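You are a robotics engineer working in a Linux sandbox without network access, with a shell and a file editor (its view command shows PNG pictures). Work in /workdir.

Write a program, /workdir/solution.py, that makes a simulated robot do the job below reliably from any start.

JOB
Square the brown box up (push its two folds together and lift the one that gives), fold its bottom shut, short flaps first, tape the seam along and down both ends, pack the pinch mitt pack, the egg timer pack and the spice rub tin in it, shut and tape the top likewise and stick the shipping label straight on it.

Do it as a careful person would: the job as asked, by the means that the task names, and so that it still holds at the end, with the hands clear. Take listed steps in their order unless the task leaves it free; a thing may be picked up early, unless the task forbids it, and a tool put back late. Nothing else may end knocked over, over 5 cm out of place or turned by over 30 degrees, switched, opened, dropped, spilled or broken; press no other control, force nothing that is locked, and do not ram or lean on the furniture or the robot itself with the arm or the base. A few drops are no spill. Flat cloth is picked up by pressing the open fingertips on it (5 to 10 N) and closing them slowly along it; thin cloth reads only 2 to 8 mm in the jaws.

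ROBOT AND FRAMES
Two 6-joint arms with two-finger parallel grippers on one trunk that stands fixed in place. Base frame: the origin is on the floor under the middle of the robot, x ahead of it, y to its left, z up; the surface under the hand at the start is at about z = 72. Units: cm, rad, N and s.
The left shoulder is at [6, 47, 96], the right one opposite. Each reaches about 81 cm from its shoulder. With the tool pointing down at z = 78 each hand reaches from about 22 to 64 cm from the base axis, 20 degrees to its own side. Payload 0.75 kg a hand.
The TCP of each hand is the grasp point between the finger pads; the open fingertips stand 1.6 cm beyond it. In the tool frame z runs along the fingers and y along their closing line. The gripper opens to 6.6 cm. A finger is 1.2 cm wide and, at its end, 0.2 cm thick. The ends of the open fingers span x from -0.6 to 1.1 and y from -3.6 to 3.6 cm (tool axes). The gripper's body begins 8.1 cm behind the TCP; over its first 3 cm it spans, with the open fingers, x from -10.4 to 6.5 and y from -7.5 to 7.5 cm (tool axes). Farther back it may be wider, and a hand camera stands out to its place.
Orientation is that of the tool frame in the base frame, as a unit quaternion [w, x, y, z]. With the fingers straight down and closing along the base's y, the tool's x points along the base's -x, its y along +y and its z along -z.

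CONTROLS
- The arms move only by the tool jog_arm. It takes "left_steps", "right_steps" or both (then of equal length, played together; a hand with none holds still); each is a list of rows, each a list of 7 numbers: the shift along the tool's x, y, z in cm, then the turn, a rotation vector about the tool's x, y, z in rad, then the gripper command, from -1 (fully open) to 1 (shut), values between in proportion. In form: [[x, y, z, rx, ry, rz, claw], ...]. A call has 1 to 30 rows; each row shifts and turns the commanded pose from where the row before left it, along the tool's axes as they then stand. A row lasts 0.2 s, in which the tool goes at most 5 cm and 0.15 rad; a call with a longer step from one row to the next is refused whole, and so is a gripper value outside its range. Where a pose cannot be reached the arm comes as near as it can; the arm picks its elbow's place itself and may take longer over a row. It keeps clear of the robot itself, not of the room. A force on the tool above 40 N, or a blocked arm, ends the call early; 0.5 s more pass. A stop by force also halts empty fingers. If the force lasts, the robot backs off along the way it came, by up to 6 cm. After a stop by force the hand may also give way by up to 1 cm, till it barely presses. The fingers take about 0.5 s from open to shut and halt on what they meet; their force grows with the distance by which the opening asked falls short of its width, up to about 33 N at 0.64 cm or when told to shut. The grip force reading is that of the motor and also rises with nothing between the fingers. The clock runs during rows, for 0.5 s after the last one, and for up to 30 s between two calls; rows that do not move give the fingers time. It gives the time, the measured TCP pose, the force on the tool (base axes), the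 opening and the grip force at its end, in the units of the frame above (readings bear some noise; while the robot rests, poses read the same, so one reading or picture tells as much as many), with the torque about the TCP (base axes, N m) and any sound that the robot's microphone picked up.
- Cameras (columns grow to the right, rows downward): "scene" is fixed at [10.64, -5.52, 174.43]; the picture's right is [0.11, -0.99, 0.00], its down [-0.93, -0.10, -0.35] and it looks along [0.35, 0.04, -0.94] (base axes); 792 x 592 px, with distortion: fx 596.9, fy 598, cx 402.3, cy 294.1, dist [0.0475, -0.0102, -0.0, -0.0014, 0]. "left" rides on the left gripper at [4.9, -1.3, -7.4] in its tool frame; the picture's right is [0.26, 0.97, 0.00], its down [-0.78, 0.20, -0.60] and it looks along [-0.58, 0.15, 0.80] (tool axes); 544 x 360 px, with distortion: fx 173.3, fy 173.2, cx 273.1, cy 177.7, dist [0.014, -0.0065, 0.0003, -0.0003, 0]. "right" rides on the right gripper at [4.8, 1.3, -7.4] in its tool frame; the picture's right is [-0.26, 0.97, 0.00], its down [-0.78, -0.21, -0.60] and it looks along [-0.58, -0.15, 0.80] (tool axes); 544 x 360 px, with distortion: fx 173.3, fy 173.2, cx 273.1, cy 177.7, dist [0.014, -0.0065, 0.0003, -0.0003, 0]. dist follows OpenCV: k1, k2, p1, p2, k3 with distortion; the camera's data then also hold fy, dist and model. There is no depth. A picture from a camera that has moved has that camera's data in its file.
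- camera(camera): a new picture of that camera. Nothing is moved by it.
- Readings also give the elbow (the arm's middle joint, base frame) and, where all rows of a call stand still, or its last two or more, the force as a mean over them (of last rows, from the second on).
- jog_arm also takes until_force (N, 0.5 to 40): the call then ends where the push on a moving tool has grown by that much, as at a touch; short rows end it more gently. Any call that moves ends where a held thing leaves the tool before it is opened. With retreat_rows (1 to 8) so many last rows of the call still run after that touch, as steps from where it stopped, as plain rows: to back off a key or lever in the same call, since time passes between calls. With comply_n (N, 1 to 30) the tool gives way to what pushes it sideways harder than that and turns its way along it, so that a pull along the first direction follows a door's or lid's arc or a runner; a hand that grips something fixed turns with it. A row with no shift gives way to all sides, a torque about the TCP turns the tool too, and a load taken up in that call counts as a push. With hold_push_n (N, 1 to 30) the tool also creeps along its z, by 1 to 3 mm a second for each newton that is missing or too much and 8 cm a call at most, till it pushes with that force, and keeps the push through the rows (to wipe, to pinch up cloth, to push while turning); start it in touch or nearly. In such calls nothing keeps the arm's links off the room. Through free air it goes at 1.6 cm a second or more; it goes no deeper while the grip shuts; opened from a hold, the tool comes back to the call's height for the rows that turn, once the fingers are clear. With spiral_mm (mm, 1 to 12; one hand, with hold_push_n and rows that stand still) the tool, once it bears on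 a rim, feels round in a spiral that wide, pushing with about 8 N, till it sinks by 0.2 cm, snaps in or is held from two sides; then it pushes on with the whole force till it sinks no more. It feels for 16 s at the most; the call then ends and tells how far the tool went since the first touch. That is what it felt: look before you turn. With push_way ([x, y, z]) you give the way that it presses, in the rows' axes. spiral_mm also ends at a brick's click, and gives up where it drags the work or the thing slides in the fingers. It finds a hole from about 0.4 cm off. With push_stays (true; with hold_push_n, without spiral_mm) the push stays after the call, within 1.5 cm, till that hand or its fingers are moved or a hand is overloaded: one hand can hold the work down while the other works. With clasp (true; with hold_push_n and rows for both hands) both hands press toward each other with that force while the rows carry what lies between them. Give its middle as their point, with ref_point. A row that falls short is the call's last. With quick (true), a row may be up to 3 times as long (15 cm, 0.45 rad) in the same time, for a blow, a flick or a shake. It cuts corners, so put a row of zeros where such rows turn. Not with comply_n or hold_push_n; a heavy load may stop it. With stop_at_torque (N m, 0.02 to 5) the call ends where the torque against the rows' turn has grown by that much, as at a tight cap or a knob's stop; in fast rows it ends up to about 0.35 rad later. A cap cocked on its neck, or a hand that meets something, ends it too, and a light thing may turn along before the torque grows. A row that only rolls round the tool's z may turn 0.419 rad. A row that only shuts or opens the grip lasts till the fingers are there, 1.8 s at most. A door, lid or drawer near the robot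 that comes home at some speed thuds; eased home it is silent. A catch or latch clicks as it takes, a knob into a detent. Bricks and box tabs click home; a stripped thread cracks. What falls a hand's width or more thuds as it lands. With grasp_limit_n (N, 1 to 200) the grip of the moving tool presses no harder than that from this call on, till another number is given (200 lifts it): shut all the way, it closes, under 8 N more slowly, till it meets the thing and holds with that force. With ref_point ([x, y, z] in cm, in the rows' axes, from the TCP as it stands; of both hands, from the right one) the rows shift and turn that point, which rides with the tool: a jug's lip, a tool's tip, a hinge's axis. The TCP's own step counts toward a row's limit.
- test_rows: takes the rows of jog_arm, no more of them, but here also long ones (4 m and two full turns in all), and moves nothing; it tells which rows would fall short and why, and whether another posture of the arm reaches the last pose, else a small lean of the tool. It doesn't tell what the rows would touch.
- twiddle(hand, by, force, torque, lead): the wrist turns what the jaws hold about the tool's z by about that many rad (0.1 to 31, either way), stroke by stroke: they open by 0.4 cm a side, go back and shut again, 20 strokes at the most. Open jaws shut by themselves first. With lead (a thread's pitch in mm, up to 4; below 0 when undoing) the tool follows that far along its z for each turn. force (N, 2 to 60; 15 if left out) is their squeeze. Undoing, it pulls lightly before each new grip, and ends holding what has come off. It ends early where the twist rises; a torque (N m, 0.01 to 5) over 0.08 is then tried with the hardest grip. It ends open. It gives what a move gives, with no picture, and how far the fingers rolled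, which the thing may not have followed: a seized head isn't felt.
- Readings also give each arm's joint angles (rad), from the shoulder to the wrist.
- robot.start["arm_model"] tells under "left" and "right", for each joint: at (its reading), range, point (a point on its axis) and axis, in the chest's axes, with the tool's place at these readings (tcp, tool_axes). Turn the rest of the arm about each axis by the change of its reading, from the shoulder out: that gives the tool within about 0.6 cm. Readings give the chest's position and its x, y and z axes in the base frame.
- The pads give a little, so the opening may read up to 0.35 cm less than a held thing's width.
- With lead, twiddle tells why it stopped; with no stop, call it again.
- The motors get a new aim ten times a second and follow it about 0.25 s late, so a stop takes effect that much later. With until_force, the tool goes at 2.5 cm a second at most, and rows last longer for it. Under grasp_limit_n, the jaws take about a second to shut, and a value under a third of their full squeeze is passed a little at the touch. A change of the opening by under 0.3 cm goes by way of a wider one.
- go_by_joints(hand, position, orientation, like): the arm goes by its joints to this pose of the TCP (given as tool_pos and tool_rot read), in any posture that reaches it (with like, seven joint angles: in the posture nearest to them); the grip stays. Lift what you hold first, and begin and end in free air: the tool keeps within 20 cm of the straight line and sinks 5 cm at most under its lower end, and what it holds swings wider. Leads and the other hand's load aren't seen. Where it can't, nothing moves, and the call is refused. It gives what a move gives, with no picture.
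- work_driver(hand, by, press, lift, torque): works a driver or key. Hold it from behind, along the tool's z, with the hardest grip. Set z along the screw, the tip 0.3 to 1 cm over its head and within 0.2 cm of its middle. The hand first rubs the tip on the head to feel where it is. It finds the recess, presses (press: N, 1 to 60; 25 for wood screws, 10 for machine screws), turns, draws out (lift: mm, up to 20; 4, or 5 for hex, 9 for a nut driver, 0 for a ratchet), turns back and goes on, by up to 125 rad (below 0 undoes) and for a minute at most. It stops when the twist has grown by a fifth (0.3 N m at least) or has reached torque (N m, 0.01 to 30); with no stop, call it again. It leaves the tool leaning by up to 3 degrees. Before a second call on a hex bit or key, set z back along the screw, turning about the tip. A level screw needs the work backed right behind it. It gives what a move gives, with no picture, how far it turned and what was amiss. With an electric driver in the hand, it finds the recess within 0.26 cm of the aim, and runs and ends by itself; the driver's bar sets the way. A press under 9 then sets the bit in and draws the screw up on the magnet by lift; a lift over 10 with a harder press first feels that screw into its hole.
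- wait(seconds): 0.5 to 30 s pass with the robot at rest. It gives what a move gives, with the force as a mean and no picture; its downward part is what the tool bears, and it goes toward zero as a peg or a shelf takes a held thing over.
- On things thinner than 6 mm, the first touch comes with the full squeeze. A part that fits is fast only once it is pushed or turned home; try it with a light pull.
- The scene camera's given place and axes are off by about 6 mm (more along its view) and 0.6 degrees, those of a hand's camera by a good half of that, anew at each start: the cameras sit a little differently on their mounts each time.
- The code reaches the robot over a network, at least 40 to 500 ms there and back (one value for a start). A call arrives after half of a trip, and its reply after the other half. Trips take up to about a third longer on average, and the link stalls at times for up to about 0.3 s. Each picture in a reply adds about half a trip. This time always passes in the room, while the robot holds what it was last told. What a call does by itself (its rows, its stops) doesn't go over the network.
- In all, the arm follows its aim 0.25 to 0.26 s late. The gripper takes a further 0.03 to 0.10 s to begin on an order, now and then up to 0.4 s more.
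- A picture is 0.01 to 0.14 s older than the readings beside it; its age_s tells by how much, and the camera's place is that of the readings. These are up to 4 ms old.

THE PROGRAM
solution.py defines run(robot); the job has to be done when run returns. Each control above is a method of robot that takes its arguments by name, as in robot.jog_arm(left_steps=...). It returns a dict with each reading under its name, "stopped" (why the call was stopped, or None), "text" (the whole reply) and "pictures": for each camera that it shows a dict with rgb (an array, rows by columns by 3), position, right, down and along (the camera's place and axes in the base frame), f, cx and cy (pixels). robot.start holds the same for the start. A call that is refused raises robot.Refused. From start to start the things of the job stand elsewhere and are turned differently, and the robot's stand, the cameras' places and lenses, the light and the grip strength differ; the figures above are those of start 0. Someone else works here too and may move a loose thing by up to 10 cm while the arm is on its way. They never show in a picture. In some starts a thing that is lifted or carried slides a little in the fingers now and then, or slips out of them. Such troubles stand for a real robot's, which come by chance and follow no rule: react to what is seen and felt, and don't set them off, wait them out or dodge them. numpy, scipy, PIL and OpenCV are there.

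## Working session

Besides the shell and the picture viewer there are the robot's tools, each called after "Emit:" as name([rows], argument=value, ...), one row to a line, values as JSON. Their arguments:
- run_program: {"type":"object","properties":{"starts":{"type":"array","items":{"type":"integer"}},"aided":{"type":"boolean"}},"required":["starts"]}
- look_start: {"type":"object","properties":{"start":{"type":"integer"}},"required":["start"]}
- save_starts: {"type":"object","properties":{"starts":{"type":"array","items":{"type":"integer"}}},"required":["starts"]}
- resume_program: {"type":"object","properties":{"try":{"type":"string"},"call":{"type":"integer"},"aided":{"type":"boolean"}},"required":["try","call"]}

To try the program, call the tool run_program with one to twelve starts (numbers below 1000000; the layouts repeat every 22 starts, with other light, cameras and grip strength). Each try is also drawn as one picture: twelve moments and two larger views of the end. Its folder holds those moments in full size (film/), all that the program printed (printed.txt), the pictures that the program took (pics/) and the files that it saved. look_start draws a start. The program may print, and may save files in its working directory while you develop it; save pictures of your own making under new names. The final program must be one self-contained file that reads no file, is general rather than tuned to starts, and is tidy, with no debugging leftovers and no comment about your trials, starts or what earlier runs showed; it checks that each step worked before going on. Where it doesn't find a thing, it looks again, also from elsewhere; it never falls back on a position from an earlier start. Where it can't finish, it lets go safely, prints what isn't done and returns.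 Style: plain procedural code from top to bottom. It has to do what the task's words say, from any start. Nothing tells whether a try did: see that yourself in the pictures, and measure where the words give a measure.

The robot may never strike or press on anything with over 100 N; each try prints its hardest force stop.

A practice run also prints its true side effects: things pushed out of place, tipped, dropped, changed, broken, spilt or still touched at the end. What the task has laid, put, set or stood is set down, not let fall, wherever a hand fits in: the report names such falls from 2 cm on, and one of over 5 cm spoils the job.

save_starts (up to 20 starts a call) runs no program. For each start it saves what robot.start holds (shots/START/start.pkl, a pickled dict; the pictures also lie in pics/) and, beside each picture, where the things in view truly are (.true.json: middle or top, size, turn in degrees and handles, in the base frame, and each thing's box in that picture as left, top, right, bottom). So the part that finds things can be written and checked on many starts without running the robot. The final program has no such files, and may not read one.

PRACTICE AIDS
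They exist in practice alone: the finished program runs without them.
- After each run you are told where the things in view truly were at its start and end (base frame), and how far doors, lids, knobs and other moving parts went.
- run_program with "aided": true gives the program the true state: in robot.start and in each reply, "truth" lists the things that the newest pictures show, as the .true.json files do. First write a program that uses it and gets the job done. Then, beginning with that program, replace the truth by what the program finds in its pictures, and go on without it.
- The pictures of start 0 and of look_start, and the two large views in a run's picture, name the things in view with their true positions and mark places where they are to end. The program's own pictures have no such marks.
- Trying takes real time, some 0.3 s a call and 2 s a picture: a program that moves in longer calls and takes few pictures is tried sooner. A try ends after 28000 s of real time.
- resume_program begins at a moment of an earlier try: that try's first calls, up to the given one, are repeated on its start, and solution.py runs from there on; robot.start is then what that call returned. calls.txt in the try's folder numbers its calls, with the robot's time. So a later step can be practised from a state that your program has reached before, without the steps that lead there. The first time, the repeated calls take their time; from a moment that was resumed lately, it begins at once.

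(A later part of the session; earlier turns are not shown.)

```bash
cd /workdir && cat src/65_pack.py src/90_run.py src/45_survey.py dev/harness.py
```

```text
# ---------------------------------------------------------------- packing

# Where each thing goes: how far across the box, how high, and the hand's lean. They stay clear of the short flaps' swing.
BERTHS = {'spice rub tin': (-3.8, 0.6, 29), 'egg timer pack': (3.8, 0.6, 28), 'pinch mitt pack': (-0.3, 4.5, 8)}


def thing_points(name, place):
    grid = V(*[(x, y, z) for x in (-0.5, 0, 0.5) for y in (-0.5, 0, 0.5) for z in (0, 1)])
    return grid * SIZES[name] @ rz(place[2]).T + place[[0, 1, 3]]


def thing_grasp(name, place, lean):
    """The tool pose that holds a thing by its long sides, the hand leaning toward the thing's heading."""
    toward = rz(place[2])[:, 0]
    return at_tip(V(place[0], place[1], place[3] + SIZES[name][2] - 2.1), frame(leaning(-toward, lean), np.cross(toward, UP)))


def best_grasp(hand, name, place, leans):
    """The ease of the best way for a hand to take a thing, the turn of the thing's heading for it, and the hand's lean."""
    blocks = room([name])
    return max((ease(hand, from_above(thing_grasp(name, place + V(0, 0, by, 0), lean)), blocks, 6.6)[0] - 0.002 * abs(lean), by, lean)
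               for by in np.radians(range(0, 360, 30 if 'tin' in name else 180)) for lean in leans)


def take_thing(hand, name, lean):
    """Picks a thing up, with this lean of the hand."""
    def grasp(place):
        score, by, _ = best_grasp(hand, name, place, [lean])
        if score <= 0:
            raise Trouble('the %s hand cannot get at the %s' % (hand, name))
        return thing_grasp(name, place + V(0, 0, by, 0), lean), place + V(0, 0, by, 0)

    def above(place):
        note_thing(name, place)
        return ease(hand, from_above(grasp(place)[0]), room([name]), 6.6)[1], 6.6

    tool, place = grasp(hover_over(name, hand, above, find_thing, S[name], name))
    move(**{hand: shifted(tool, UP * 3.5)}, step=1.5)
    settle(hand, within=0.12)
    move(**{hand: tool}, step=1)
    set_grip(hand, 0)
    show('at thing', [hand])
    check_grip(hand, name, SIZES[name][1] - 0.7, SIZES[name][1] + 0.3)
    del S['room'][name]
    S['held'][hand] = (thing_points(name, place) - tool[0]) @ tool[1]
    S['put back'][hand] = lambda: set_thing(hand, name, place, lean)
    move(**{hand: shifted(tool, UP * 8)}, step=1.5)
    check_grip(hand, name, SIZES[name][1] - 0.7, SIZES[name][1] + 0.3)


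def set_thing(hand, name, place, lean, height=9):
    """Sets the held thing down, coming from a height."""
    way = from_above(thing_grasp(name, place + V(0, 0, 0, 0.15), lean), height)
    travel(hand, ease(hand, way)[1])
    settle(hand)
    check_grip(hand, name, SIZES[name][1] - 0.7, SIZES[name][1] + 0.3)
    move(**{hand: shifted(way[1], UP * 1.5)}, step=1.5)
    move(**{hand: way[1]}, step=0.5)
    show('set', [hand])
    forget_load(hand)
    set_grip(hand, 6.6)
    note_thing(name, place)
    move(**{hand: way[0]}, step=1.5)


def relay_place(name):
    """A free place where the left hand can set a thing down and the right can take it, and the left hand's lean."""
    blocks, best = room([name]), (0, None, None)
    leans = {lean: best_grasp('left', name, S[name], [lean])[0] for lean in (0, 15, 30, 42, -15)}
    for x, y in sorted(itertools.product(range(30, 52, 3), range(-15, 13, 3)), key=lambda p: np.hypot(p[0] - 36, p[1] + 2)):
        for heading in np.radians(range(0, 360, 30)):
            spot = V(x, y, heading, TABLE)
            on_table = cv2.pointPolygonTest(S['known table'], (x, y), True) > 4
            if not on_table or clearance(thing_points(name, spot), room([name, 'table'])) < 1.5:
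                continue
            takes = best_grasp('right', name, spot, [BERTHS[name][2]])[0]
            for lean, picks in leans.items():
                if min(takes, picks) > best[0] + 0.03:
                    sets = ease('left', from_above(thing_grasp(name, spot, lean)), blocks, 6.6)[0]
                    best = max(best, (min(takes, picks, sets), spot, lean), key=lambda entry: entry[0])
        if best[0] > 0.48:
            break
    note('   relay', name, best)
    if best[1] is None:
        raise Trouble('there is no place to pass the %s on' % name)
    return best[1:]


def berth(name, box):
    """A thing's place in the box. The hand leans toward the box's middle."""
    middle, _, across = box_axes(box)
    side, height, _ = BERTHS[name]
    return V(*(middle + across * side)[:2], box[2] - np.sign(side) * np.pi / 2, TABLE + height)


def make_room_to_pack():
    """Slides the open box to the right, so that things can be passed from hand to hand on the table beside it."""
    def ease_at(place):
        ways = [from_above(thing_grasp(name, berth(name, place), BERTHS[name][2]), 21 - BERTHS[name][1]) for name in BERTHS]
        return min(ease('right', way, room(['box']), 6.6)[0] + 0.3 for way in ways)

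    if S['goes']:
        find_box((S['box'], S['stance']))
    tray = footprint(S['tray'], TRAY[0] / 2, TRAY[0] / 2, TRAY[1] / 2)[:, 1].min()
    bring_box(best_place(V(38, min(tray - 27, -17), 0), (36, 38), range(-32, -14), (0,), ease_at, 3.5), 2, 6)


def pack(name):
    """Puts a thing in the box; the left hand passes it on if the right cannot reach it."""
    lean = BERTHS[name][2]
    if S['goes']:
        find_box((S['box'], S['stance']))
        note_thing(name, look_for(name, HANDS[S[name][1] < 0], find_thing, S[name], 14, name))
    if best_grasp('right', name, S[name], [lean])[0] < 0.45:
        park('right')
        spot, left_lean = relay_place(name)
        take_thing('left', name, left_lean)
        set_thing('left', name, spot, left_lean)
    park('left')
    take_thing('right', name, lean)
    set_thing('right', name, berth(name, S['box']), lean, 21 - BERTHS[name][1])
    del S['room'][name]
    state('packed', 'right', 'scene')
    told(name, S[name])


# ---------------------------------------------------------------- the job

STEPS = (('find the flat box', measure_arms),
         ('find the other things', find_everything),
         ('square the box up', open_box),
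         ('stand the box upside down', stand_upside_down),
         ('fold the short bottom flaps', fold_short_flaps),
         ('fold the long bottom flaps', fold_long_flaps),
         ('tape the bottom', tape_seam),
         ('turn the box on its end', stand_on_end),
         ('stand the box upright', stand_upright),
         ('make room for packing', make_room_to_pack),
         ('pack the spice rub tin', lambda: pack('spice rub tin')),
         ('pack the egg timer pack', lambda: pack('egg timer pack')),
         ('pack the pinch mitt pack', lambda: pack('pinch mitt pack')),
         ('fold the short top flaps', fold_short_flaps),
         ('fold the long top flaps', fold_long_flaps),
         ('tape the top', tape_seam),
         ('peel the label off', take_label),
         ('stick the label on', stick_label))


def succeeds(action):
    """Runs an action and tells whether it went through; prints what was amiss."""
    try:
        action()
    except (Trouble, S['robot'].Refused) as trouble:
        print('Trouble:', trouble)
        note('TROUBLE', H['n'], trouble, [(f.name, f.lineno) for f in traceback.extract_tb(sys.exc_info()[2])[2:]])
        return False
    return True


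def draw_back(hand):
    """Opens a hand that carries nothing, and takes it back and up from what it touches."""
    take_stock(hand)
    if hand in S['put back'] and gap(hand) < 0.5:
        forget_load(hand)
    if hand not in S['held']:
        set_grip(hand, min(6.6, gap(hand) + 1.5))
    p, R = aim(hand)
    back = p - R[:, 2] * 3 * (hand not in S['held']) + UP * 2
    for goal in (back + UP * 10, back + UP * 5, back):
        if follow(hand, straight({hand: (p, R)}, {hand: [(goal, R)]}, 1.5, 0.1)[hand], S['aim'][hand]):
            return move(**{hand: [(back, R), (goal, R)]}, step=1.5)


def back_off():
    """Gets both hands clear and puts back what they hold."""
    for hand in HANDS:
        succeeds(lambda: draw_back(hand))
    for hand in sorted(HANDS, key=lambda hand: hand in S['put back']):
        for _ in range(2):
            succeeds(S['put back'].get(hand, lambda: None))
        succeeds(lambda: park(hand))


def let_go(hand):
    """Lowers what a hand still holds until it rests on something, and lets go of it."""
    touch(hand, UP * (TABLE + 1 - tip(hand)[2]), 5)
    forget_load(hand)
    set_grip(hand, 6.6)
    draw_back(hand)
    park(hand)


def run(robot):
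    begin(robot)
    for number, (what, step) in enumerate(STEPS):
        for S['goes'] in range(3):
            if succeeds(step):
                break
            back_off()
        else:
            for hand in list(S['held']):
                succeeds(lambda: let_go(hand))
            print('Not done:', '; '.join(what for what, _ in STEPS[number:]))
            return
    for hand in HANDS:
        succeeds(lambda: park(hand))
    print('The box is packed, taped and labelled.')
VIEWS = {'right': (((-4, -6, 24), 0.3), ((0, -22, 18), 0.0), ((-2, -18, 18), 1.6), ((-13, -6, 20), 1.7),
                   ((-2, 6, 22), 0.2), ((-4, -2, 22), -1.4)),
         'left': (((-6, 18, 24), 0.3), ((2, 26, 17), 0.0), ((0, 24, 18), 1.6), ((-12, 20, 20), 1.5),
                  ((-10, 14, 18), -1.4), ((2, 28, 26), -1.2))}


def measure_arms():
    """Finds the flat box and looks at it from several postures of each arm, which tells the arms' errors."""
    for hand in HANDS:
        park(hand)
    scene, usual = look('scene'), V(38, -15, -np.pi / 2)
    place = find_flat([scene], usual, (18, 24), 45)
    if place is None:
        place = look_for('flat box', 'right', find_flat, usual, 20, 45, distance=32)
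    views = [camera_against_flat(scene, place)]
    for hand in HANDS:
        for offset, roll in VIEWS[hand]:
            middle = V(place[0], place[1], TABLE) + 8 * rz(place[2])[:, 0]
            p = middle + offset
            p[0] = np.clip(p[0], 28, 44)
            for _ in range(8):
                q = pointing(hand, p, middle, roll)
                if q is not None and q[2] > 0.6:
                    break
                p = p + 3 * unit((shoulder(hand) - p) * V(0.3, 1, 0))
            travel(hand, q)
            views.append(camera_against_flat(look(hand), place))
            if views[-1]:
                place = calibrate([view for view in views if view], place)
        park(hand)
        if sum(bool(view) and view['name'] == hand for view in views) < 3:
            raise Trouble('the %s camera does not show the flat box well enough' % hand)
    note('   views', ''.join(view['name'][0] if view else '-' for view in views))
    told('flat', place)
    note_flat(place)


def find_everything():
    """Finds the things to pack, the tape gun and the label, and the tray and the leaflet that are to be kept clear of."""
    cams = [watch('right', V(64, -16, 82), 26, -150), look('scene')]
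    leaflet = find_leaflet(cams, V(64, -18, -np.pi / 2), (18, 26))
    if leaflet is not None:
        R = leaflet_axes(leaflet)
        S['room']['leaflet'] = [block(standing(leaflet)[1] + R @ V(0, 15, -3), (42, 30, 6), R)]
    note_gun(look_for('tape gun', 'right', find_gun, V(42, -53, 0), 18, distance=26))
    S['gun place'] = S['gun']
    park('right')
    near = V(41, 20, 0, TABLE + 0.4)
    cams = [watch('left', standing(near, 2)[1], 27)]
    for name in SIZES:
        place = find_thing(cams, near, 24, name)
        note_thing(name, look_for(name, 'left', find_thing, near, 24, name) if place is None else place)
    near = np.mean([S[name][:3] for name in SIZES], 0)
    tray = find_tray([watch('left', standing(near)[1], 30), look('scene')], near, 3)
    S['tray'] = look_for('tray', 'left', find_tray, near, 5, distance=30) if tray is None else tray
    S['room']['tray'] = [block(standing(S['tray'], 0.4)[1], TRAY, rz(S['tray'][2]))]
    note_label(look_for('label', 'left', find_label, V(63, 15, 0), 18))
    feet = [middle + R @ (half * (x, y, 0)) for name in ('box', 'tray', 'feeder', 'gun')
            for middle, R, half in S['room'][name] for x in (-1, 1) for y in (-1, 1)]
    S['known table'] = cv2.convexHull(np.float32(feet)[:, :2].copy())
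    park('left')


# ======== development harness ========
import pickle, sys, traceback, time
np.set_printoptions(precision=2, suppress=True, linewidth=170)
LOG = open('log.txt', 'w'); H = dict(n=0, pic=0, truth={}, all={}, t0=time.process_time())
def note(*a, **k): print(*a, file=LOG, **k); LOG.flush()
def bare(): return {k: v for k, v in S.items() if k not in ('robot', 'reading', 'pictures', 'put back')}
class Proxy:
    def __init__(s, r): s.r = r; s.start = r.start; s.Refused = r.Refused
    def __getattr__(s, k):
        def f(**a):
            r = getattr(s.r, k)(**a); H['n'] += 1
            if r.get('truth'): H['truth'] = {t['name']: t for t in r['truth']}
            if k == 'camera':
                H['pic'] = H['n']; H['last'] = r['pictures'][a['camera']]; H['all'].update({n: dict(t, call=H['n']) for n, t in H['truth'].items()})
                pic = dict(H['last'], rgb=cv2.imencode('.png', H['last']['rgb'])[1]) if 0 else {x: y for x, y in H['last'].items() if x != 'rgb'}
                pickle.dump((pic, H['truth'], {x: y for x, y in S['reading'].items() if x not in ('pictures', 'text', 'truth')}, S['error'], bare()), open('%04d_%s.pkl' % (H['n'], a['camera']), 'wb'))
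                cv2.imwrite('%04d_%s.png' % (H['n'], a['camera']), H['last']['rgb'][:, :, ::-1])
            else:
                x = [l for l in r['text'].split('\n') if not l.startswith(('clock', 'left_', 'right_', 'chest', 'left joints', 'right joints', 'truth', 'stops so'))]
                if x: note('   call', H['n'], [l[:200] for l in x])
            return r
        return f
def show(tag='', hands=HANDS):
    for h in hands:
        p, R = pose(h); a = aim(h)
        note('%s [%d] %s tip' % (tag, H['n'], h[0]), tip(h), 'lag', p - a[0], np.round(np.degrees(rotvec(R @ a[1].T))), 'F', np.round(force(h)), 'gap', gap(h))
def hinges(T): return ' '.join('%s:%.0f' % (''.join(w[0] for w in n.split()[2:]), t['now']) for n, t in sorted(T.items()) if 'now' in t)
def state(tag, *cams):
    T = {}
    for c in cams or ('scene',):
        S['robot'].camera(camera=c); T.update(H['truth'])
    b = T.get('brown box'); note('# %s [%d] t%.0f' % (tag, H['n'], S['reading']['clock']), hinges(T), '|', b and (b['centre'], b['yaw'], b['tilt']))
    H['T'] = T
    return T
def th(tag): state(tag); show(tag)
TRUE_NAMES = {'tray': 'prize tray', 'gun': 'red tape gun', 'label': 'shipping label', 'leaflet': 'box leaflet', 'flat': 'brown box'}
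def true_place(name, T, place):
    if name == 'box':
        g = lambda n: V(*T['brown box' + n]['centre']) if 'brown box' + n in T else None
        l, r, b, f = g(' left wall'), g(' right wall'), g(' back wall'), g('')
        ends, sides = l is not None and r is not None, b is not None and f is not None
        if ends and abs(l[2] - r[2]) < 9: c, d = (l + r) / 2, r - l; a = np.arctan2(d[1], d[0])
        elif sides: c, d = (b + f) / 2, b - f; a = np.arctan2(d[1], d[0]) + np.pi / 2
        else: return None
        return V(c[0], c[1], place[2] + wrap(2 * (a - place[2])) / 2)
    t = T.get(TRUE_NAMES.get(name, name))
    if t: return V(*t['centre'][:2], place[2] + wrap(4 * (np.radians(t['yaw']) - place[2])) / 4)
def told(name, place, *scores):
    T = {n: t for n, t in H['all'].items() if t['call'] > H['n'] - 7}; true = true_place(name, T, place)
    deg = lambda p: np.r_[p[:2], np.degrees(p[2])]
    note('   saw [%d]' % H['n'], name, deg(place), np.degrees(place[3:]).round() if name == 'box' else '', 'ERR', true is not None and deg(place[:3] - true), V(*scores), hinges(T) if name == 'box' else '')
def checkpoint(name):
    pickle.dump((H['n'], bare(), sorted(S['put back'])), open('cp_%s.pkl' % name, 'wb')); note('CHECKPOINT', name, H['n'])
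def logged(number, what, step):
    def f():
        if not S['goes']: checkpoint(str(number))
        note('=== %d %s go %d call %d t%.0f cpu %.0f' % (number, what, S['goes'], H['n'], S['reading']['clock'], time.process_time() - H['t0']))
        if H.get('troubles', 0) + S['goes'] > PATIENCE: raise SystemError('out of patience')
        H['troubles'] = H.get('troubles', 0) + (S['goes'] > 0)
        step()
    return f
_run, _begin = run, begin
def run(robot):
    global STEPS, begin
    _begin(Proxy(robot)); begin = lambda robot: None
    STEPS = [(what, logged(i, what, step)) for i, (what, step) in enumerate(STEPS)][FIRST:LAST + 1]
    if RESUME:
        H['n'], d, back = pickle.load(open(RESUME, 'rb')); S.update(d)
        if 'right' in back: S['put back']['right'] = lay_gun
    try:
        if 'experiment' in globals(): experiment()
        _run(robot); checkpoint(str(LAST + 1))
    except Exception:
        note(traceback.format_exc())
    note('END call %d t%.0f cpu %.0f' % (H['n'], S['reading']['clock'], time.process_time() - H['t0']))
```

```bash
cd /workdir && cat src/55_box.py
```

```text
# ---------------------------------------------------------------- turning the box and creasing its flaps

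RIMS = {'upside down': 18.3, 'upright': 10.5}  # how high the hinges of the upper flaps are
CROSSWISE = V(0, 0, -np.pi / 2)


def footprint(place, near=LONG, far=LONG, half=WIDE):
    """Points round the foot of the box, and a little way up its walls."""
    R, at = standing(place)
    ring = edge_points(ring_edges(rectangle(-near, far, -half, half)), 2)[0]
    ring = np.vstack([ring, rectangle(-near, far, -half, half)]) @ R.T + at
    return np.vstack([ring + UP * z for z in (0.4, 6)])


def best_place(wanted, xs, ys, headings, ease_at, margin=2.0):
    """The place nearest to a wanted one where the box stands free and the arms work with ease, or else the best."""
    places = [V(x, y, np.radians(heading)) for x in xs for y in ys for heading in headings]
    around, best = room(['table', 'box']), (0, None)
    for place in sorted(places, key=lambda place: np.linalg.norm((place - wanted) * V(1, 1, 25))):
        free = clearance(footprint(place), around) / margin
        if free > best[0] + 0.03:
            best = max(best, (min(free, ease_at(place)), place), key=lambda entry: entry[0])
        if best[0] > 0.8:
            break
    if best[1] is None:
        raise Trouble('there is no room for the box')
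    note('   place', round(best[0], 2), best[1][:2], np.degrees(best[1][2]).round())
    return best[1]


def wall_grasp(hand, style, point, heading, swing, out):
    """An open hand with one fingertip so far out from a point and the other, which keeps the wall square, a little more."""
    lean, offset, side = style
    along = rz(heading)[:, 0]
    outward = along * SIDE[hand]
    radial = UP * cosd(swing + offset) + np.cross(UP, along) * sind(swing + offset)
    spread = np.cross(radial, along)
    R = turn(np.cross(spread, outward), 3) @ frame(-outward * cosd(lean) - radial * sind(lean), side * SIDE[hand] * spread)
    return at_tip(point + outward * out, R, -3.4 * side * SIDE[hand])


def clasp_along(stops, legs):
    """Clasps the box by its long walls with both open hands and takes it through stops, the arguments of wall_grasp.

    Each leg tells up to which stop a move goes, and at what pace.
    """
    styles = [(lean, offset, side) for lean in (40, 48, 32, 24) for offset in (0, -12, 12) for side in (1, -1)]
    ways, first = {}, 1
    for hand in HANDS:
        def way(style):
            return [wall_grasp(hand, style, *stop) for stop in stops]

        style, q = choose(hand, way, styles, ['box'], 6.6)
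        travel(hand, q, 6.6)
        ways[hand] = way(style)
    check_unmoved(box_shape(S['stance']), S['box'])
    settle(*HANDS)
    for last, step in legs:
        move(**both(lambda hand: ways[hand][first:last + 1]), step=step, twist=0.1)
        th('clasp %d' % last)
        first = last + 1


def quarter_turn(place, goal, start, end, near, low=0.0):
    """Clasps the box, lets it swing near end up as it rises, and sets it down at goal.

    start and end tell how far it reaches below its middle before and after; the fingertips are so much
    nearer and lower than the middle, so that it hangs straight under them.
    """
    def stop(angle, lift, out):
        at = place + (goal - place) * angle / 90 + CROSSWISE
        middle, _, across = box_axes(at)
        height = (start - low) * cosd(angle) + (end + near) * sind(angle)
        point = middle - across * np.interp(angle, (0, 90), (near, low)) + UP * (height + lift)
        return point, at[2], angle - 45, WIDE + 0.4 + out

    top = np.hypot(start - low, end + near) - end - near + 1.5
    stops = [stop(0, 0, 2), stop(0, 0, -1.3)] + [stop(angle, 1.5, -1.3) for angle in range(10, 61, 10)]
    stops += [stop(75, top + 0.3, -1.3), stop(90, top, -1.3), stop(90, -0.2, -1.3), stop(90, -0.2, 2.5)]
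    clasp_along(stops, ((1, 0.6), (4, 1), (7, 1), (9, 1), (10, 0.6), (11, 0.6)))


def shove_box(goal):
    """Slides the box to a place between both hands."""
    def stop(place, out):
        return box_axes(place)[0] + UP * (RIMS[S['stance']] - 3.5), place[2] - np.pi / 2, 0, WIDE + 0.4 + out

    clasp_along([stop(S['box'], 2), stop(S['box'], -1.5), stop(goal, -1.5), stop(goal, 2.5)], ((1, 0.6), (2, 0.8), (3, 0.6)))


def tip_up(place, goal):
    """Pinches the upper near flap of the lying box, tips the box up over its far edge, and stands it at goal."""
    ends = [np.r_[(box_axes(at)[0] + box_axes(at)[2] * far)[:2], at[2]] for at, far in ((place, HIGH + FLAP), (goal, -WIDE))]

    def pinch(style, angle, share=1, lift=0):
        pitch, swing, side = style
        R, edge = standing(ends[0] + (ends[1] - ends[0]) * share, lift)
        point = edge + R @ turn((1, 0, 0), -angle) @ V(0, 2 - 2 * (HIGH + FLAP), 2 * WIDE - 0.2)
        return at_tip(point, R @ turn((1, 0, 0), -max(angle, pitch)) @ frame(V(-sind(swing), cosd(swing), 0), UP * side))

    def way(style):
        stops = ((0, 0, 0), (8, 0, 0), (16, 0, 0), (24, 0.05, 1), (32, 0.25, 2.5), (42, 0.55, 2.5), (52, 0.85, 2.5), (60, 1, 2),
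                 (64,), (72,), (81,), (90,))
        tools = [pinch(style, *stop) for stop in stops]
        return [shifted(tools[0], -tools[0][1][:, 2] * 5), *tools, shifted(tools[-1], -tools[-1][1][:, 2] * 6)]

    styles = [(pitch, swing, side) for pitch in (15, 22, 30) for swing in (30, 15, 38, 0) for side in (1, -1)]
    style, q = choose('right', way, styles, ['box'], 4.0)
    tools = way(style)
    park('left')
    travel('right', q, 4.0)
    check_unmoved(box_shape(S['stance']), S['box'])
    settle('right')
    move(right=tools[1], step=1)
    set_grip('right', 1.7)
    move(right=tools[2:4], step=1)
    set_grip('right', 0)
    th('pinched')
    check_grip('right', 'flap', 0.1, 1.5)
    move(right=tools[4:9], step=1.2, twist=0.08)
    th('tip 60')
    move(right=tools[9:-1], step=0.8, twist=0.08)
    th('tip 90')
    set_grip('right', 4.0)
    move(right=tools[-1], step=1.5)


def turn_box(goal, stance, action):
    """Turns the box a quarter over into a stance, unless an earlier go has done so."""
    before, after = (S['box'], S['stance']), (box_numbers(goal), stance)
    if S['goes'] and find_box(before, after):
        return
    action(S['box'][:3], goal)
    if find_box(after, before):
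        raise Trouble('the box did not turn over')


def stand_upside_down():
    turn_box(short_flap_place(RIMS['upside down']), 'upside down', tip_up)


def stand_on_end():
    turn_box(V(40, max(S['box'][1], -16.5), 0), 'on its end', lambda *places: quarter_turn(*places, HIGH + FLAP + 0.1, LONG, 8, 1.35))


def stand_upright():
    turn_box(V(37, max(S['box'][1], -17), 0), 'upright', lambda *places: quarter_turn(*places, LONG, HIGH + 0.4, 3.5))


def slide_box(goal):
    """Pinches a long flap with the right hand and slides the box to a place, keeping it off what stands around."""
    start, rim, around = S['box'][:3], RIMS[S['stance']], room(['table', 'box'])

    def route(aside):
        stops = [start, start + aside, goal + aside, goal]
        return [a + (b - a) * k / 8 for a, b in zip(stops, stops[1:]) for k in range(1, 9) if (b - a).any()]

    def free(aside):
        return min(2, *[clearance(footprint(at), around) for at in route(aside)[2:-2]]) - 0.05 * np.linalg.norm(aside)

    places = route(max((V(x, y, 0) for x in (0, 2) for y in (0, -1.5, -3, -4.5, -6, 2)), key=free))

    def pinch(at, side, height=0.0):
        middle, _, across = box_axes(at)
        return middle - across * 8.2 + UP * (rim + FLAP - 1.6 + height), frame(-UP, side * across)

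    def way(side):
        return [pinch(start, side, 5), pinch(start, side)] + [pinch(at, side) for at in places] + [pinch(goal, side, 5)]

    side, q = choose('right', way, (1, -1), ['box'], 5.0)
    travel('right', q, 5.0)
    check_unmoved(box_shape(S['stance']), S['box'])
    settle('right')
    move(right=way(side)[1], step=1.2)
    set_grip('right', 0)
    check_grip('right', 'flap', 0.1, 1.5)
    move(right=way(side)[2:-1], step=1.0, twist=0.08)
    show('slid', ['right'])
    set_grip('right', 4.0)
    move(right=way(side)[-1], step=1.5)


def bring_box(goal, within=1.2, degrees=3):
    """Slides the box, as often as it takes, to a place."""
    for _ in range(3):
        off = S['box'][:3] - goal
        if np.hypot(*off[:2]) < within and abs(off[2]) < np.radians(degrees):
            return
        (slide_box if S['box'][6:].max() < np.radians(15) else shove_box)(goal)
        find_box((np.r_[goal, S['box'][3:]], S['stance']), (S['box'], S['stance']))


def flap_push(place, rim, short, hand, side, angle, off=0.0):
    """The tool pose with the fingertips on a flap that is folded by this angle, or so far off it."""
    middle, along, across = box_axes(place)
    outward = (along if short else -across) * SIDE[hand]
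    flap, face = UP * cosd(angle) - outward * sind(angle), outward * cosd(angle) + UP * sind(angle)
    radius = 4.2 if short else np.interp(angle, (0, 12, 45, 90), (7.2, 6.5, 5.5, 5.8))
    R = frame(leaning(-outward, np.interp(angle, (0, 150), (50, 15)) if short else 45), np.cross(outward, UP) * side)
    hinge = middle + (outward * 12 + UP * (rim - 0.6) if short else outward * 8 + UP * (rim - 0.2))
    return at_tip(hinge + flap * radius + face * (0.75 + off), R)


FOLDS = {True: (0, 15, 30, 45, 60, 90, 120, 155), False: (0, 6, 12, 18, 24, 30, 37, 45, 55, 65, 77, 91)}


def fold_plan(place, rim, short, hand):
    """The arguments of choose for one hand's part in folding the short or the long flaps."""
    def way(side):
        pushes = [flap_push(place, rim, short, hand, side, *stop) for stop in [(0, 3), (0, 2)] + [(a,) for a in FOLDS[short]]]
        return [shifted(pushes[0], UP * 4)] + pushes[1:]

    return hand, way, (1, -1), ['box'], 2.0 if short else 3.0


def fold_ease(place, rim, short):
    return min(best_option(*fold_plan(place, rim, short, hand))[0] for hand in HANDS)


def short_flap_place(rim):
    wanted = V(38, np.clip(S['box'][1], -15, -10), np.radians(-88))
    return best_place(wanted, (35, 36.5, 38), range(-21, -7), (-88, -82, -76, -70), lambda place: fold_ease(place, rim, True))


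def fold(short):
    """Folds the short or the long pair of flaps, one with each hand, and holds them till the creases have set.

    The short flaps are bent well past shut, so that they stay down; the long ones come back to half shut.
    On these the fingertips slide toward the hinges as they push, which presses the box on the table.
    """
    place, rim, angles, sides = S['box'][:3], RIMS[S['stance']], FOLDS[short], {}

    def pushing(hand, *stop):
        return flap_push(place, rim, short, hand, sides[hand], *stop)

    for hand in HANDS:
        plan = fold_plan(place, rim, short, hand)
        sides[hand], q = choose(*plan)
        travel(hand, q, plan[-1])
    check_unmoved(box_shape(S['stance']), S['box'])
    move(**both(lambda hand: pushing(hand, 0, 2)), step=1.5)
    settle(*HANDS)
    for last, angle in zip(angles[:1] + angles, angles):
        move(**both(lambda hand: [pushing(hand, a) for a in np.linspace(last, angle, 4)[1:]]), step=0.6)
        bear_up(*HANDS, reach=0 if short else np.interp(angle, (37, 55, 75), (3.3, 1.0, 0)))
    th('folded')
    relax(*HANDS)
    S['robot'].wait(seconds=30)
    back = (135, 115, 95, 75) if short else (75, 55, 40)
    move(**both(lambda hand: [pushing(hand, a) for a in back] + [pushing(hand, back[-1], 11 if short else 5)]), step=1.5)


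def fold_short_flaps():
    rim = RIMS[S['stance']]
    if S['goes']:
        find_box((S['box'], S['stance']))
    if fold_ease(S['box'], rim, True) < 0.25 or abs(S['box'][0] - 37) > 4.5:
        bring_box(short_flap_place(rim), 1.5, 5)
    fold(True)
    if find_box(*[(np.r_[S['box'][:4], np.radians([*short, 0, 0])], S['stance']) for short in ((90, 90), (0, 90), (90, 0))]):
        raise Trouble('a short flap still stands')


def fold_long_flaps():
    if S['goes']:
        find_box((S['box'], S['stance']))
    bring_box(taping_place(RIMS[S['stance']]), 1.2 + S['goes'], 3 + 2 * S['goes'])
    fold(False)
    find_box(*[(np.r_[S['box'][:4], np.radians([90, 90, *long])], S['stance']) for long in ((50, 50), (10, 50), (50, 10), (10, 10))])
    if S['box'][6:].min() < np.radians(35):
        raise Trouble('a long flap does not stay half shut')
```

```bash
cd /workdir && cat src/60_gun.py src/70_label.py
```

```text
# ---------------------------------------------------------------- the tape gun
# A grip is the tool's pose in the gun's axes.

GUN_TO_TOOL = frame(-UP, V(0, 1, 0))
SHALLOW, DEEP = at_tip(V(-5.5, -1.7, -2.45), GUN_TO_TOOL), (V(-5.8, -1.7, -3.9), GUN_TO_TOOL)
GUN = np.vstack([circle(ROLLER, 1.2)[::2] + UP * w for w in (-2.9, 2.6)] + [circle(ROLL, 5.5) + UP * w for w in (-2.5, 2.5)]
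                + [[(u, v, w) for v in (-2.8, -0.6) for u, w in ((-4, -2.9), (-15.3, -1.5), (-15.3, 1.5))]])


def gun_tool(roller, G, grip):
    """The tool pose that puts the held gun's roller at a point, with the gun's axes G."""
    return roller + G @ (grip[0] - ROLLER), G @ grip[1]


def carry_gun(grip):
    S['gun grip'] = grip
    S['held']['right'] = (GUN - grip[0]) @ grip[1]
    S['weight']['right'] = (V(3, -0.5, 0) - grip[0]) @ grip[1], UP * 4.0


def upright(heading, lean):
    """The gun's axes when it stands on its roller and leans toward a level heading (rad), the way it is drawn."""
    way = rz(heading)[:, 0]
    u, w = -UP * cosd(lean) - way * sind(lean), np.cross(UP, way)
    return np.column_stack([u, np.cross(w, u), w])


def roll_over(place, grip):
    """Tool poses that come down to the lying gun, roll it up with its head resting on the table, and lift it upright.

    Also returns the joint angles to begin from.
    """
    G0, foot = standing(place)
    p = foot + G0 @ ((grip[0] + V(0, 0.2, 0)) * V(1, 1, 0))
    solid = np.vstack([GUN - grip[0], (hand_points('right', 1.5) + V(0, 0, 0.45)) @ grip[1].T])

    def way(swing):
        tools = []
        for angle in range(0, 91, 10):
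            heading = place[2] + np.radians(swing) * angle / 90
            G = rz(heading) @ turn((1, 0, 0), angle) @ turn((0, 0, 1), -np.interp(angle, (45, 90), (0, 20)))
            tools.append((p - UP * (solid @ G.T)[:, 2].min() - G0[:, 1] * 3 * angle / 90, G @ grip[1]))
        lifted = tools[-1][0] + UP * 17 + G0[:, 0] * 6, upright(heading + np.pi, 20) @ grip[1]
        return from_above(tools[0], 7) + tools[1:] + [lifted, shifted(lifted, V(-2, 8, 8))]

    swing, q = choose('right', way, (0, -12, -24, -36, -48), ['gun', 'table'], 1.5)
    return way(swing), q


def take_gun():
    """Grips the gun's handle where it lies and rolls it upright."""
    def above(place):
        note_gun(place)
        return roll_over(place, SHALLOW)[1], 5.0

    seen = look_for('tape gun', 'right', find_gun, S['gun'], 12, distance=24)
    place = hover_over('tape gun', 'right', above, find_gun, seen)
    if not S['goes'] and np.hypot(*(place - S['gun place'])[:2]) > 4:
        S['gun place'] = place
    way = roll_over(place, SHALLOW)[0][1:]
    move(right=shifted(way[0], UP * 3), step=1.5)
    settle('right')
    move(right=way[0], step=1)
    settle('right')
    set_grip('right', 0)
    show('gun', ['right'])
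    check_grip('right', 'tape gun', 1.2, 2.8)
    del S['room']['gun']
    move(right=way[1:-2], step=1, twist=0.08)
    carry_gun(SHALLOW)
    S['put back']['right'] = lay_gun
    move(right=way[-2:], step=1.5, twist=0.1)
    check_grip('right', 'tape gun', 1.2, 2.8)


def deepen_grip():
    """The left hand holds the gun while the right takes it deeper in its fingers, where it cannot twist."""
    G, roller = upright(np.pi, 10), V(36, -10, 99)
    travel('right', gun_tool(roller, G, S['gun grip']))
    settle('right')
    grasp = roller + G @ (V(-12.1, -1.7, 0) - ROLLER), frame(G[:, 2], -G[:, 1])
    shallow, deep = gun_tool(roller, G, SHALLOW), gun_tool(roller, G, DEEP)
    travel('left', shifted(grasp, -G[:, 2] * 8), 5.0)
    settle('left')
    state('before handover', 'left')
    check_grip('right', 'tape gun', 1.2, 2.8)
    move(left=grasp, step=1.2)
    set_grip('left', 0)
    show('both')
    check_grip('left', 'tape gun', 1.2, 2.8)
    del S['weight']['right']
    set_grip('right', 3.6)
    move(right=[shifted(shallow, -G[:, 0] * 0.7), shifted(deep, -G[:, 0] * 0.3), deep], step=0.5, rest=2, until_force=40)
    show('in')
    went_in = np.linalg.norm(pose('right')[0] - deep[0]) < 0.9
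    if not went_in:
        move(right=shallow, step=0.5, until_force=40)
    set_grip('right', 0)
    carry_gun(DEEP if went_in else SHALLOW)
    set_grip('left', 5)
    move(left=shifted(grasp, -G[:, 2] * 12), step=2)
    show('deep')
    check_grip('right', 'tape gun', 0.7, 2.4 * went_in)


def lay_gun():
    """Lays the gun down on its side where it belongs."""
    way = roll_over(S['gun place'], S['gun grip'])[0][:0:-1]
    travel('right', ease('right', way)[1])
    move(right=[way[1], shifted(way[2], UP * 0.5)], step=1.5, twist=0.1)
    move(right=[shifted(tool, UP * 0.3) for tool in way[3:-1]] + way[-1:], step=1, twist=0.08)
    show('laid', ['right'])
    forget_load('right')
    set_grip('right', 2.6)
    set_grip('right', 5)
    move(right=shifted(way[-1], UP * 9), step=1.5)
    note_gun(S['gun place'])
    note_gun(look_for('tape gun', 'right', find_gun, S['gun'], 12, distance=24))


# ---------------------------------------------------------------- taping
# A stop of the roller is how much nearer than the box's middle it is, how far above the top, and the gun's lean.

def roller_pose(place, top, near, height, lean):
    middle, along, _ = box_axes(place)
    return middle - along * near + UP * (top + height), upright(place[2] + np.pi, lean)


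def taping_ease(place, top):
    """How easily the right arm draws the gun over a box at this place, and from which joint angles."""
    stops = ((-4, 9, 15), (-15.5, 4, 17), (-15.7, -4.8, 17), (-12.3, 1.6, 17), (11.5, 1.2, 30), (13.6, -5.5, 50), (17, -5, 30), (18, 5, 20))
    poses, blocks = [roller_pose(place, top, *stop) for stop in stops], room(['box', 'gun', 'table'])
    score, q = ease('right', [gun_tool(*one, DEEP) for one in poses], blocks, 1.5)
    return min(score, 0.4 + clearance(np.vstack([roller + (GUN - ROLLER) @ G.T for roller, G in poses]), blocks) / 3), q


def taping_place(rim):
    def ease_at(place):
        return min(fold_ease(place, rim, False), taping_ease(place, rim)[0] + 0.3)

    return best_place(V(39.5, -14, np.radians(3)), (38.5, 39.5, 40.5), np.arange(-20, -10, 1.5), (0, 3, 6), ease_at)


def pinning_ways(place, top):
    """Two ways for the open left hand: down astride the near part of the seam, and from there over to the left flap."""
    middle, along, across = box_axes(place)

    def ways(style):
        first, second, dip = style

        def tool(near, left, height, angle, lean=50):
            back = -along * cosd(angle) + across * sind(angle)
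            return at_tip(middle - along * near + across * left + UP * (top + height), frame(leaning(-back, lean), np.cross(back, UP)))

        return ([tool(6, 0, height, first) for height in (8, 2.5, 0)],
                [tool(6, 0, 4, first), tool(6, 9, 4, first, dip), tool(3, 11, 4, 60, dip), tool(0, 5.8, 3, second), tool(0, 5.8, 0, second)])

    styles = [(first, second, dip) for dip in (30, 50) for second in (90, 100, 80) for first in (25, 18, 33)]
    style, q = choose('left', lambda style: sum(ways(style), []), styles, ['box'], 6.6)
    return (q, *ways(style))


def press_down(hand, tool, newtons):
    """Presses the fingertips down with a force, on a surface that is about where this pose has them."""
    for _ in range(2):
        move(**{hand: pressing(hand, tool, tool[0] + tool[1][:, 2] * 1.6, -UP * newtons)}, step=0.5, rest=2)
        lower = tool[0][2] - pose(hand)[0][2]
        note('     press', hand, round(-lower, 2), force(hand).round())
        if lower < 0.25:
            return
        tool = shifted(tool, -UP * min(lower, 1))


def line_gun_up(top):
    """Holds the gun over the seam, and measures with the left camera how it sits in the hand."""
    travel('right', taping_ease(S['box'], top)[1])
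    settle('right')
    p, R = pose('right')

    def placed(slip):
        G = R @ DEEP[1].T @ rot(slip[3:])
        return G, p - G @ (DEEP[0] - slip[[0, 2, 1]])

    def shape(slip):
        stand = placed(slip)
        return joined(outline([(TAPE_ROLL, *stand), (TAPE_END, *stand)]), outline([(HANDLE, *stand)], [(TAPE_ROLL, *stand)]))

    G, middle = placed(np.zeros(6))
    cams = [watch('left', middle + G @ V(6, -2, 0), 19, np.degrees(S['box'][2]) + heading, (15, 30, 0)) for heading in (175, 150)]
    slip, match = refined(cams, shape, lambda cam: np.maximum(ORANGE(cam), RED(cam)), np.zeros(6), (1, 1, 0.3, 0.02, 0.08, 0.02), 1.5)
    G, middle = placed(slip)
    note('   gun slip', slip[:3], np.degrees(slip[3:]), round(match, 2), 'ERR', 'red tape gun' in H['truth'] and (middle - H['truth']['red tape gun']['centre']) @ G)
    if match < 0.35:
        raise Trouble('the tape gun does not sit in the hand as it should')
    carry_gun(((p - middle) @ G, G.T @ R))


def draw_tape(place, top):
    """Draws the tape up the far end, along the seam and down the near end, and cuts it there.

    Returns the stretches where it was heard coming off the roll.
    """
    middle, along, across = box_axes(place)
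    off, laid = np.zeros(2), set()  # how much nearer and higher than expected the roller meets the box

    def roller_at(near, height, lean, toward=0.0, upward=0.0):
        point, G = roller_pose(place, top, near + off[0], height + off[1], lean)
        return pressing('right', gun_tool(point, G, S['gun grip']), point, -along * toward + UP * upward)

    def roller():
        p, R = pose('right')
        return p + R @ S['gun grip'][1].T @ (ROLLER - S['gun grip'][0])

    def twist():
        return V(*S['reading']['right_wrist_torque']) @ across

    def draw(*stops, step=0.5, rest=1):
        """Returns how far above the top the roller has got."""
        move(right=[roller_at(*stop) for stop in stops], step=step, twist=0.06, rest=rest)
        note(str(V(*stops[-1])), '[%d] roller a %.2f z %.2f y %.2f' % (H['n'], (middle - roller()) @ along, roller()[2] - TABLE - top, (roller() - middle) @ across), 'F', force('right').round(), 'T %.2f' % twist(), gap('right'), off)
        return roller()[2] - TABLE - top - off[1]

    def press_on_wall(*stop):
        """The twist on the wrist tells how hard the roller presses."""
        free, lever, inward = twist(), (pose('right')[0] - roller())[2] / 100, np.sign(stop[3])
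        for _ in range(4):
            draw(stop, rest=3)
            missing = (stop[3] + (twist() - free) / lever) * inward
            note('     missing %.1f' % missing)
            if missing < 1.2:
                return
            if ((middle - roller()) @ along - stop[0]) * inward > 2.2:
                break
            off[0] += inward * missing / 2.6
        raise Trouble('the box slides away from the tape gun')

    def listen(stretch, rips):
        note('     stretch', stretch, S['rips'])
        if S['rips'] >= rips:
            laid.add(stretch)
        S['rips'] = 0

    draw((-13, 8, 17), (-15.5, 4, 17), (-15.7, 1, 17), step=2)
    q, astride, aside = pinning_ways(place, top)
    travel('left', q, 6.6)
    check_unmoved(box_shape(S['stance']), S['box'])
    settle('left')
    move(left=astride[1], step=0.7)
    press_down('left', astride[2], 20)
    draw((-15.7, -4.8, 17), step=1)
    settle('right')
    S['rips'] = 0
    press_on_wall(-13.6, -4.8, 17, 6.2)
    lag = -0.8 - draw((-13.6, -0.8, 17, 6.2, 2))
    draw((-13.4, 0.2 + lag, 17, 5, 2), (-12.9, 1.0 + lag, 17, 4, 2), (-12.3, 1.6 + lag, 17, 1.5, 2), (-11.5, 1.6 + lag, 17, 0.5))
    listen('far end', 2)
    off[0] = 0
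    off[1] = np.clip(draw((-11.5, 1.2, 17, 0.5, -10), rest=2) - 1.2, -1.2, 1.2)
    draw((-11.5, 1.2, 17, 0.5, -10), (-2, 1.2, 17, 0.5, -10))
    move(left=aside[:-1], grips={'left': 3.0}, step=2)
    settle('left')
    press_down('left', aside[-1], 21)
    off[1] += np.clip(draw((7, 1.2, 23, 0.5, -10)) - 1.2, -0.6, 0.6)
    draw((10.5, 1.2, 25, 0.5, -10), (11.3, 1.2, 30, 0.5, -7))
    listen('seam', 6)
    draw((12.8, 0.9, 40, 0, -3), (14, -0.3, 50), (14.4, -0.8, 50), rest=2)
    press_on_wall(13.6, -0.8, 50, -6.2)
    draw((13.6, -5.5, 50, -6.2, -1))
    listen('near end', 2)
    draw((13.6, -5.5, 34, -3))
    draw((17, -5, 30), (18, 5, 20), step=1)
    move(left=shifted(aim('left'), across * 8 + UP * 10), step=2)
    return laid


def tape_seam():
    top, shut = RIMS[S['stance']] + 0.12, (box_numbers(S['box'], 90, 90), S['stance'])
    if S['goes']:
        find_box((S['box'], S['stance']), shut)
    else:
        S['taped'] = set()
    if len(S['taped']) < 3:
        bring_box(taping_place(RIMS[S['stance']]), 2.5, 6)
        take_gun()
        deepen_grip()
        line_gun_up(top)
        S['taped'] |= draw_tape(S['box'][:3], top)
        th('taped')
        lay_gun()
    springs_open = find_box(shut, (box_numbers(S['box'], 90, 50), S['stance']))
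    if springs_open:
        S['taped'] = set()
    if len(S['taped']) < 3:
        raise Trouble('the tape has not stuck all the way')


# ---------------------------------------------------------------- the label

def label_grasp(point, heading, style):
    """The tool pose that pinches the near end of a label at a point, one finger above it and one below."""
    swing, side = style
    return at_tip(point, rz(heading) @ ry(np.radians(22)) @ frame(rz(np.radians(swing))[:, 0], UP * side))


def peeling_way(place, style):
    R, middle = standing(place, LABEL_HEIGHT)
    pinch = label_grasp(middle - R[:, 0] * 4.0, place[2], style)
    pulls = ((0, 0), (3, 1), (7, 3), (14, 8))
    return [shifted(pinch, -pinch[1][:, 2] * 5)] + [shifted(pinch, UP * up - R[:, 0] * back) for back, up in pulls]


def label_spot(side):
    """The middle of the label on the right (-1) or the left (1) flap."""
    middle, _, across = box_axes(S['box'])
    return middle + across * side * 3.9 + UP * (RIMS['upright'] + 0.1)


def laying_way(side, style):
    """Tool poses that lower the label's held end while its far end rests on the box."""
    along = box_axes(S['box'])[1]
    return [label_grasp(label_spot(side) + along * (5.7 - np.sqrt(10.1 ** 2 - h * h)) + UP * h, S['box'][2], style)
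            for h in (7, 6, 5, 4, 3, 2, 1, 0.6)]


def take_label():
    """Pinches the label's free end with the left hand, peels it off the feeder and holds it over the box."""
    park('right')
    place = look_for('label', 'left', find_label, S['label'], 12)
    note_label(place)
    styles = [(swing, side) for swing in (-30, -38, -45, -20, -53) for side in (1, -1)]
    style, q = choose('left', lambda style: peeling_way(place, style) + laying_way(0, style), styles, ['label', 'box'], 2.6)
    way = peeling_way(place, style)
    travel('left', q, 2.6)
    settle('left')
    seen = find_label([look('left')], place, 12)
    if seen is not None and np.hypot(*(seen - place)[:2]) > 3:
        raise Trouble('the label has been moved')
    move(left=way[1], step=0.8)
    settle('left')
    set_grip('left', 0)
    move(left=way[2:4], step=0.5)
    move(left=way[4], step=1)
    side = -1 if ease('left', laying_way(-1, style))[0] > 0.3 else 1
    move(left=laying_way(side, style)[0], step=2)
    _, along, across = box_axes(S['box'])
    patch = V(*[tip('left') + along * a + across * b - UP * 0.45 * a for a in range(1, 8) for b in range(-2, 3)])
    cam = watch('right', label_spot(side) + UP * 3, 20, -90)
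    white = np.mean(sample((1 - CARD(cam)).astype(np.float32) * bright(cam), project(cam, patch)))
    note('   label in hand', white, gap('left'))
    if white < 0.35:
        raise Trouble('the label is not in the hand')
    p, R = aim('left')
    S['held']['left'], S['label side'], S['label style'] = (patch - p) @ R, side, style


def stick_label():
    """Lays the label along the box and presses it on with the right hand."""
    if S['goes']:
        find_box((S['box'], S['stance']))
    spot, (_, along, across) = label_spot(S['label side']), box_axes(S['box'])

    def dab(ahead, height):
        return at_tip(spot + along * ahead + UP * height, frame(leaning(across, 25), along))

    def stuck(place):
        return drawn(LABEL_EDGES, *standing(place, spot[2] - TABLE))

    if 'left' in S['held']:
        way = laying_way(S['label side'], S['label style'])
        travel('left', way[0])
        check_unmoved(box_shape(S['stance']), S['box'])
        settle('left')
        forget_load('left')
        move(left=way[1:], step=0.4)
    travel('right', dab(2.5, 5), 2.4)
    settle('right')
    press_down('right', dab(2.5, 0), 7)
    if gap('left') < 0.5:
        set_grip('left', 1.0)
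        move(left=shifted(aim('left'), -along * 4 + UP * 0.8), step=0.3)
        move(left=shifted(aim('left'), -along * 2 + across * 8 + UP * 6), step=1)
    park('left')
    for last, ahead in ((2.5, 0), (0, -3.4), (-3.4, 3.4)):
        move(right=[dab(last, 2), dab(ahead, 2)], step=1)
        press_down('right', dab(ahead, 0), 7)
    move(right=dab(3.4, 8), step=1)
    cams = [watch('right', spot, 18, -90)]
    place, match = refined(cams, stuck, bright, search(cams, stuck, bright, V(*spot[:2], S['box'][2]), 4, turns(24, 4), 0.5))
    told('label', place, match, contrast(cams, stuck(place), bright), *(place[:2] - spot[:2]), np.degrees(place[2] - S['box'][2]))
    if match < 0.5 or abs(place[2] - S['box'][2]) > np.radians(8):
        raise Trouble('the label is not straight on the box')
```

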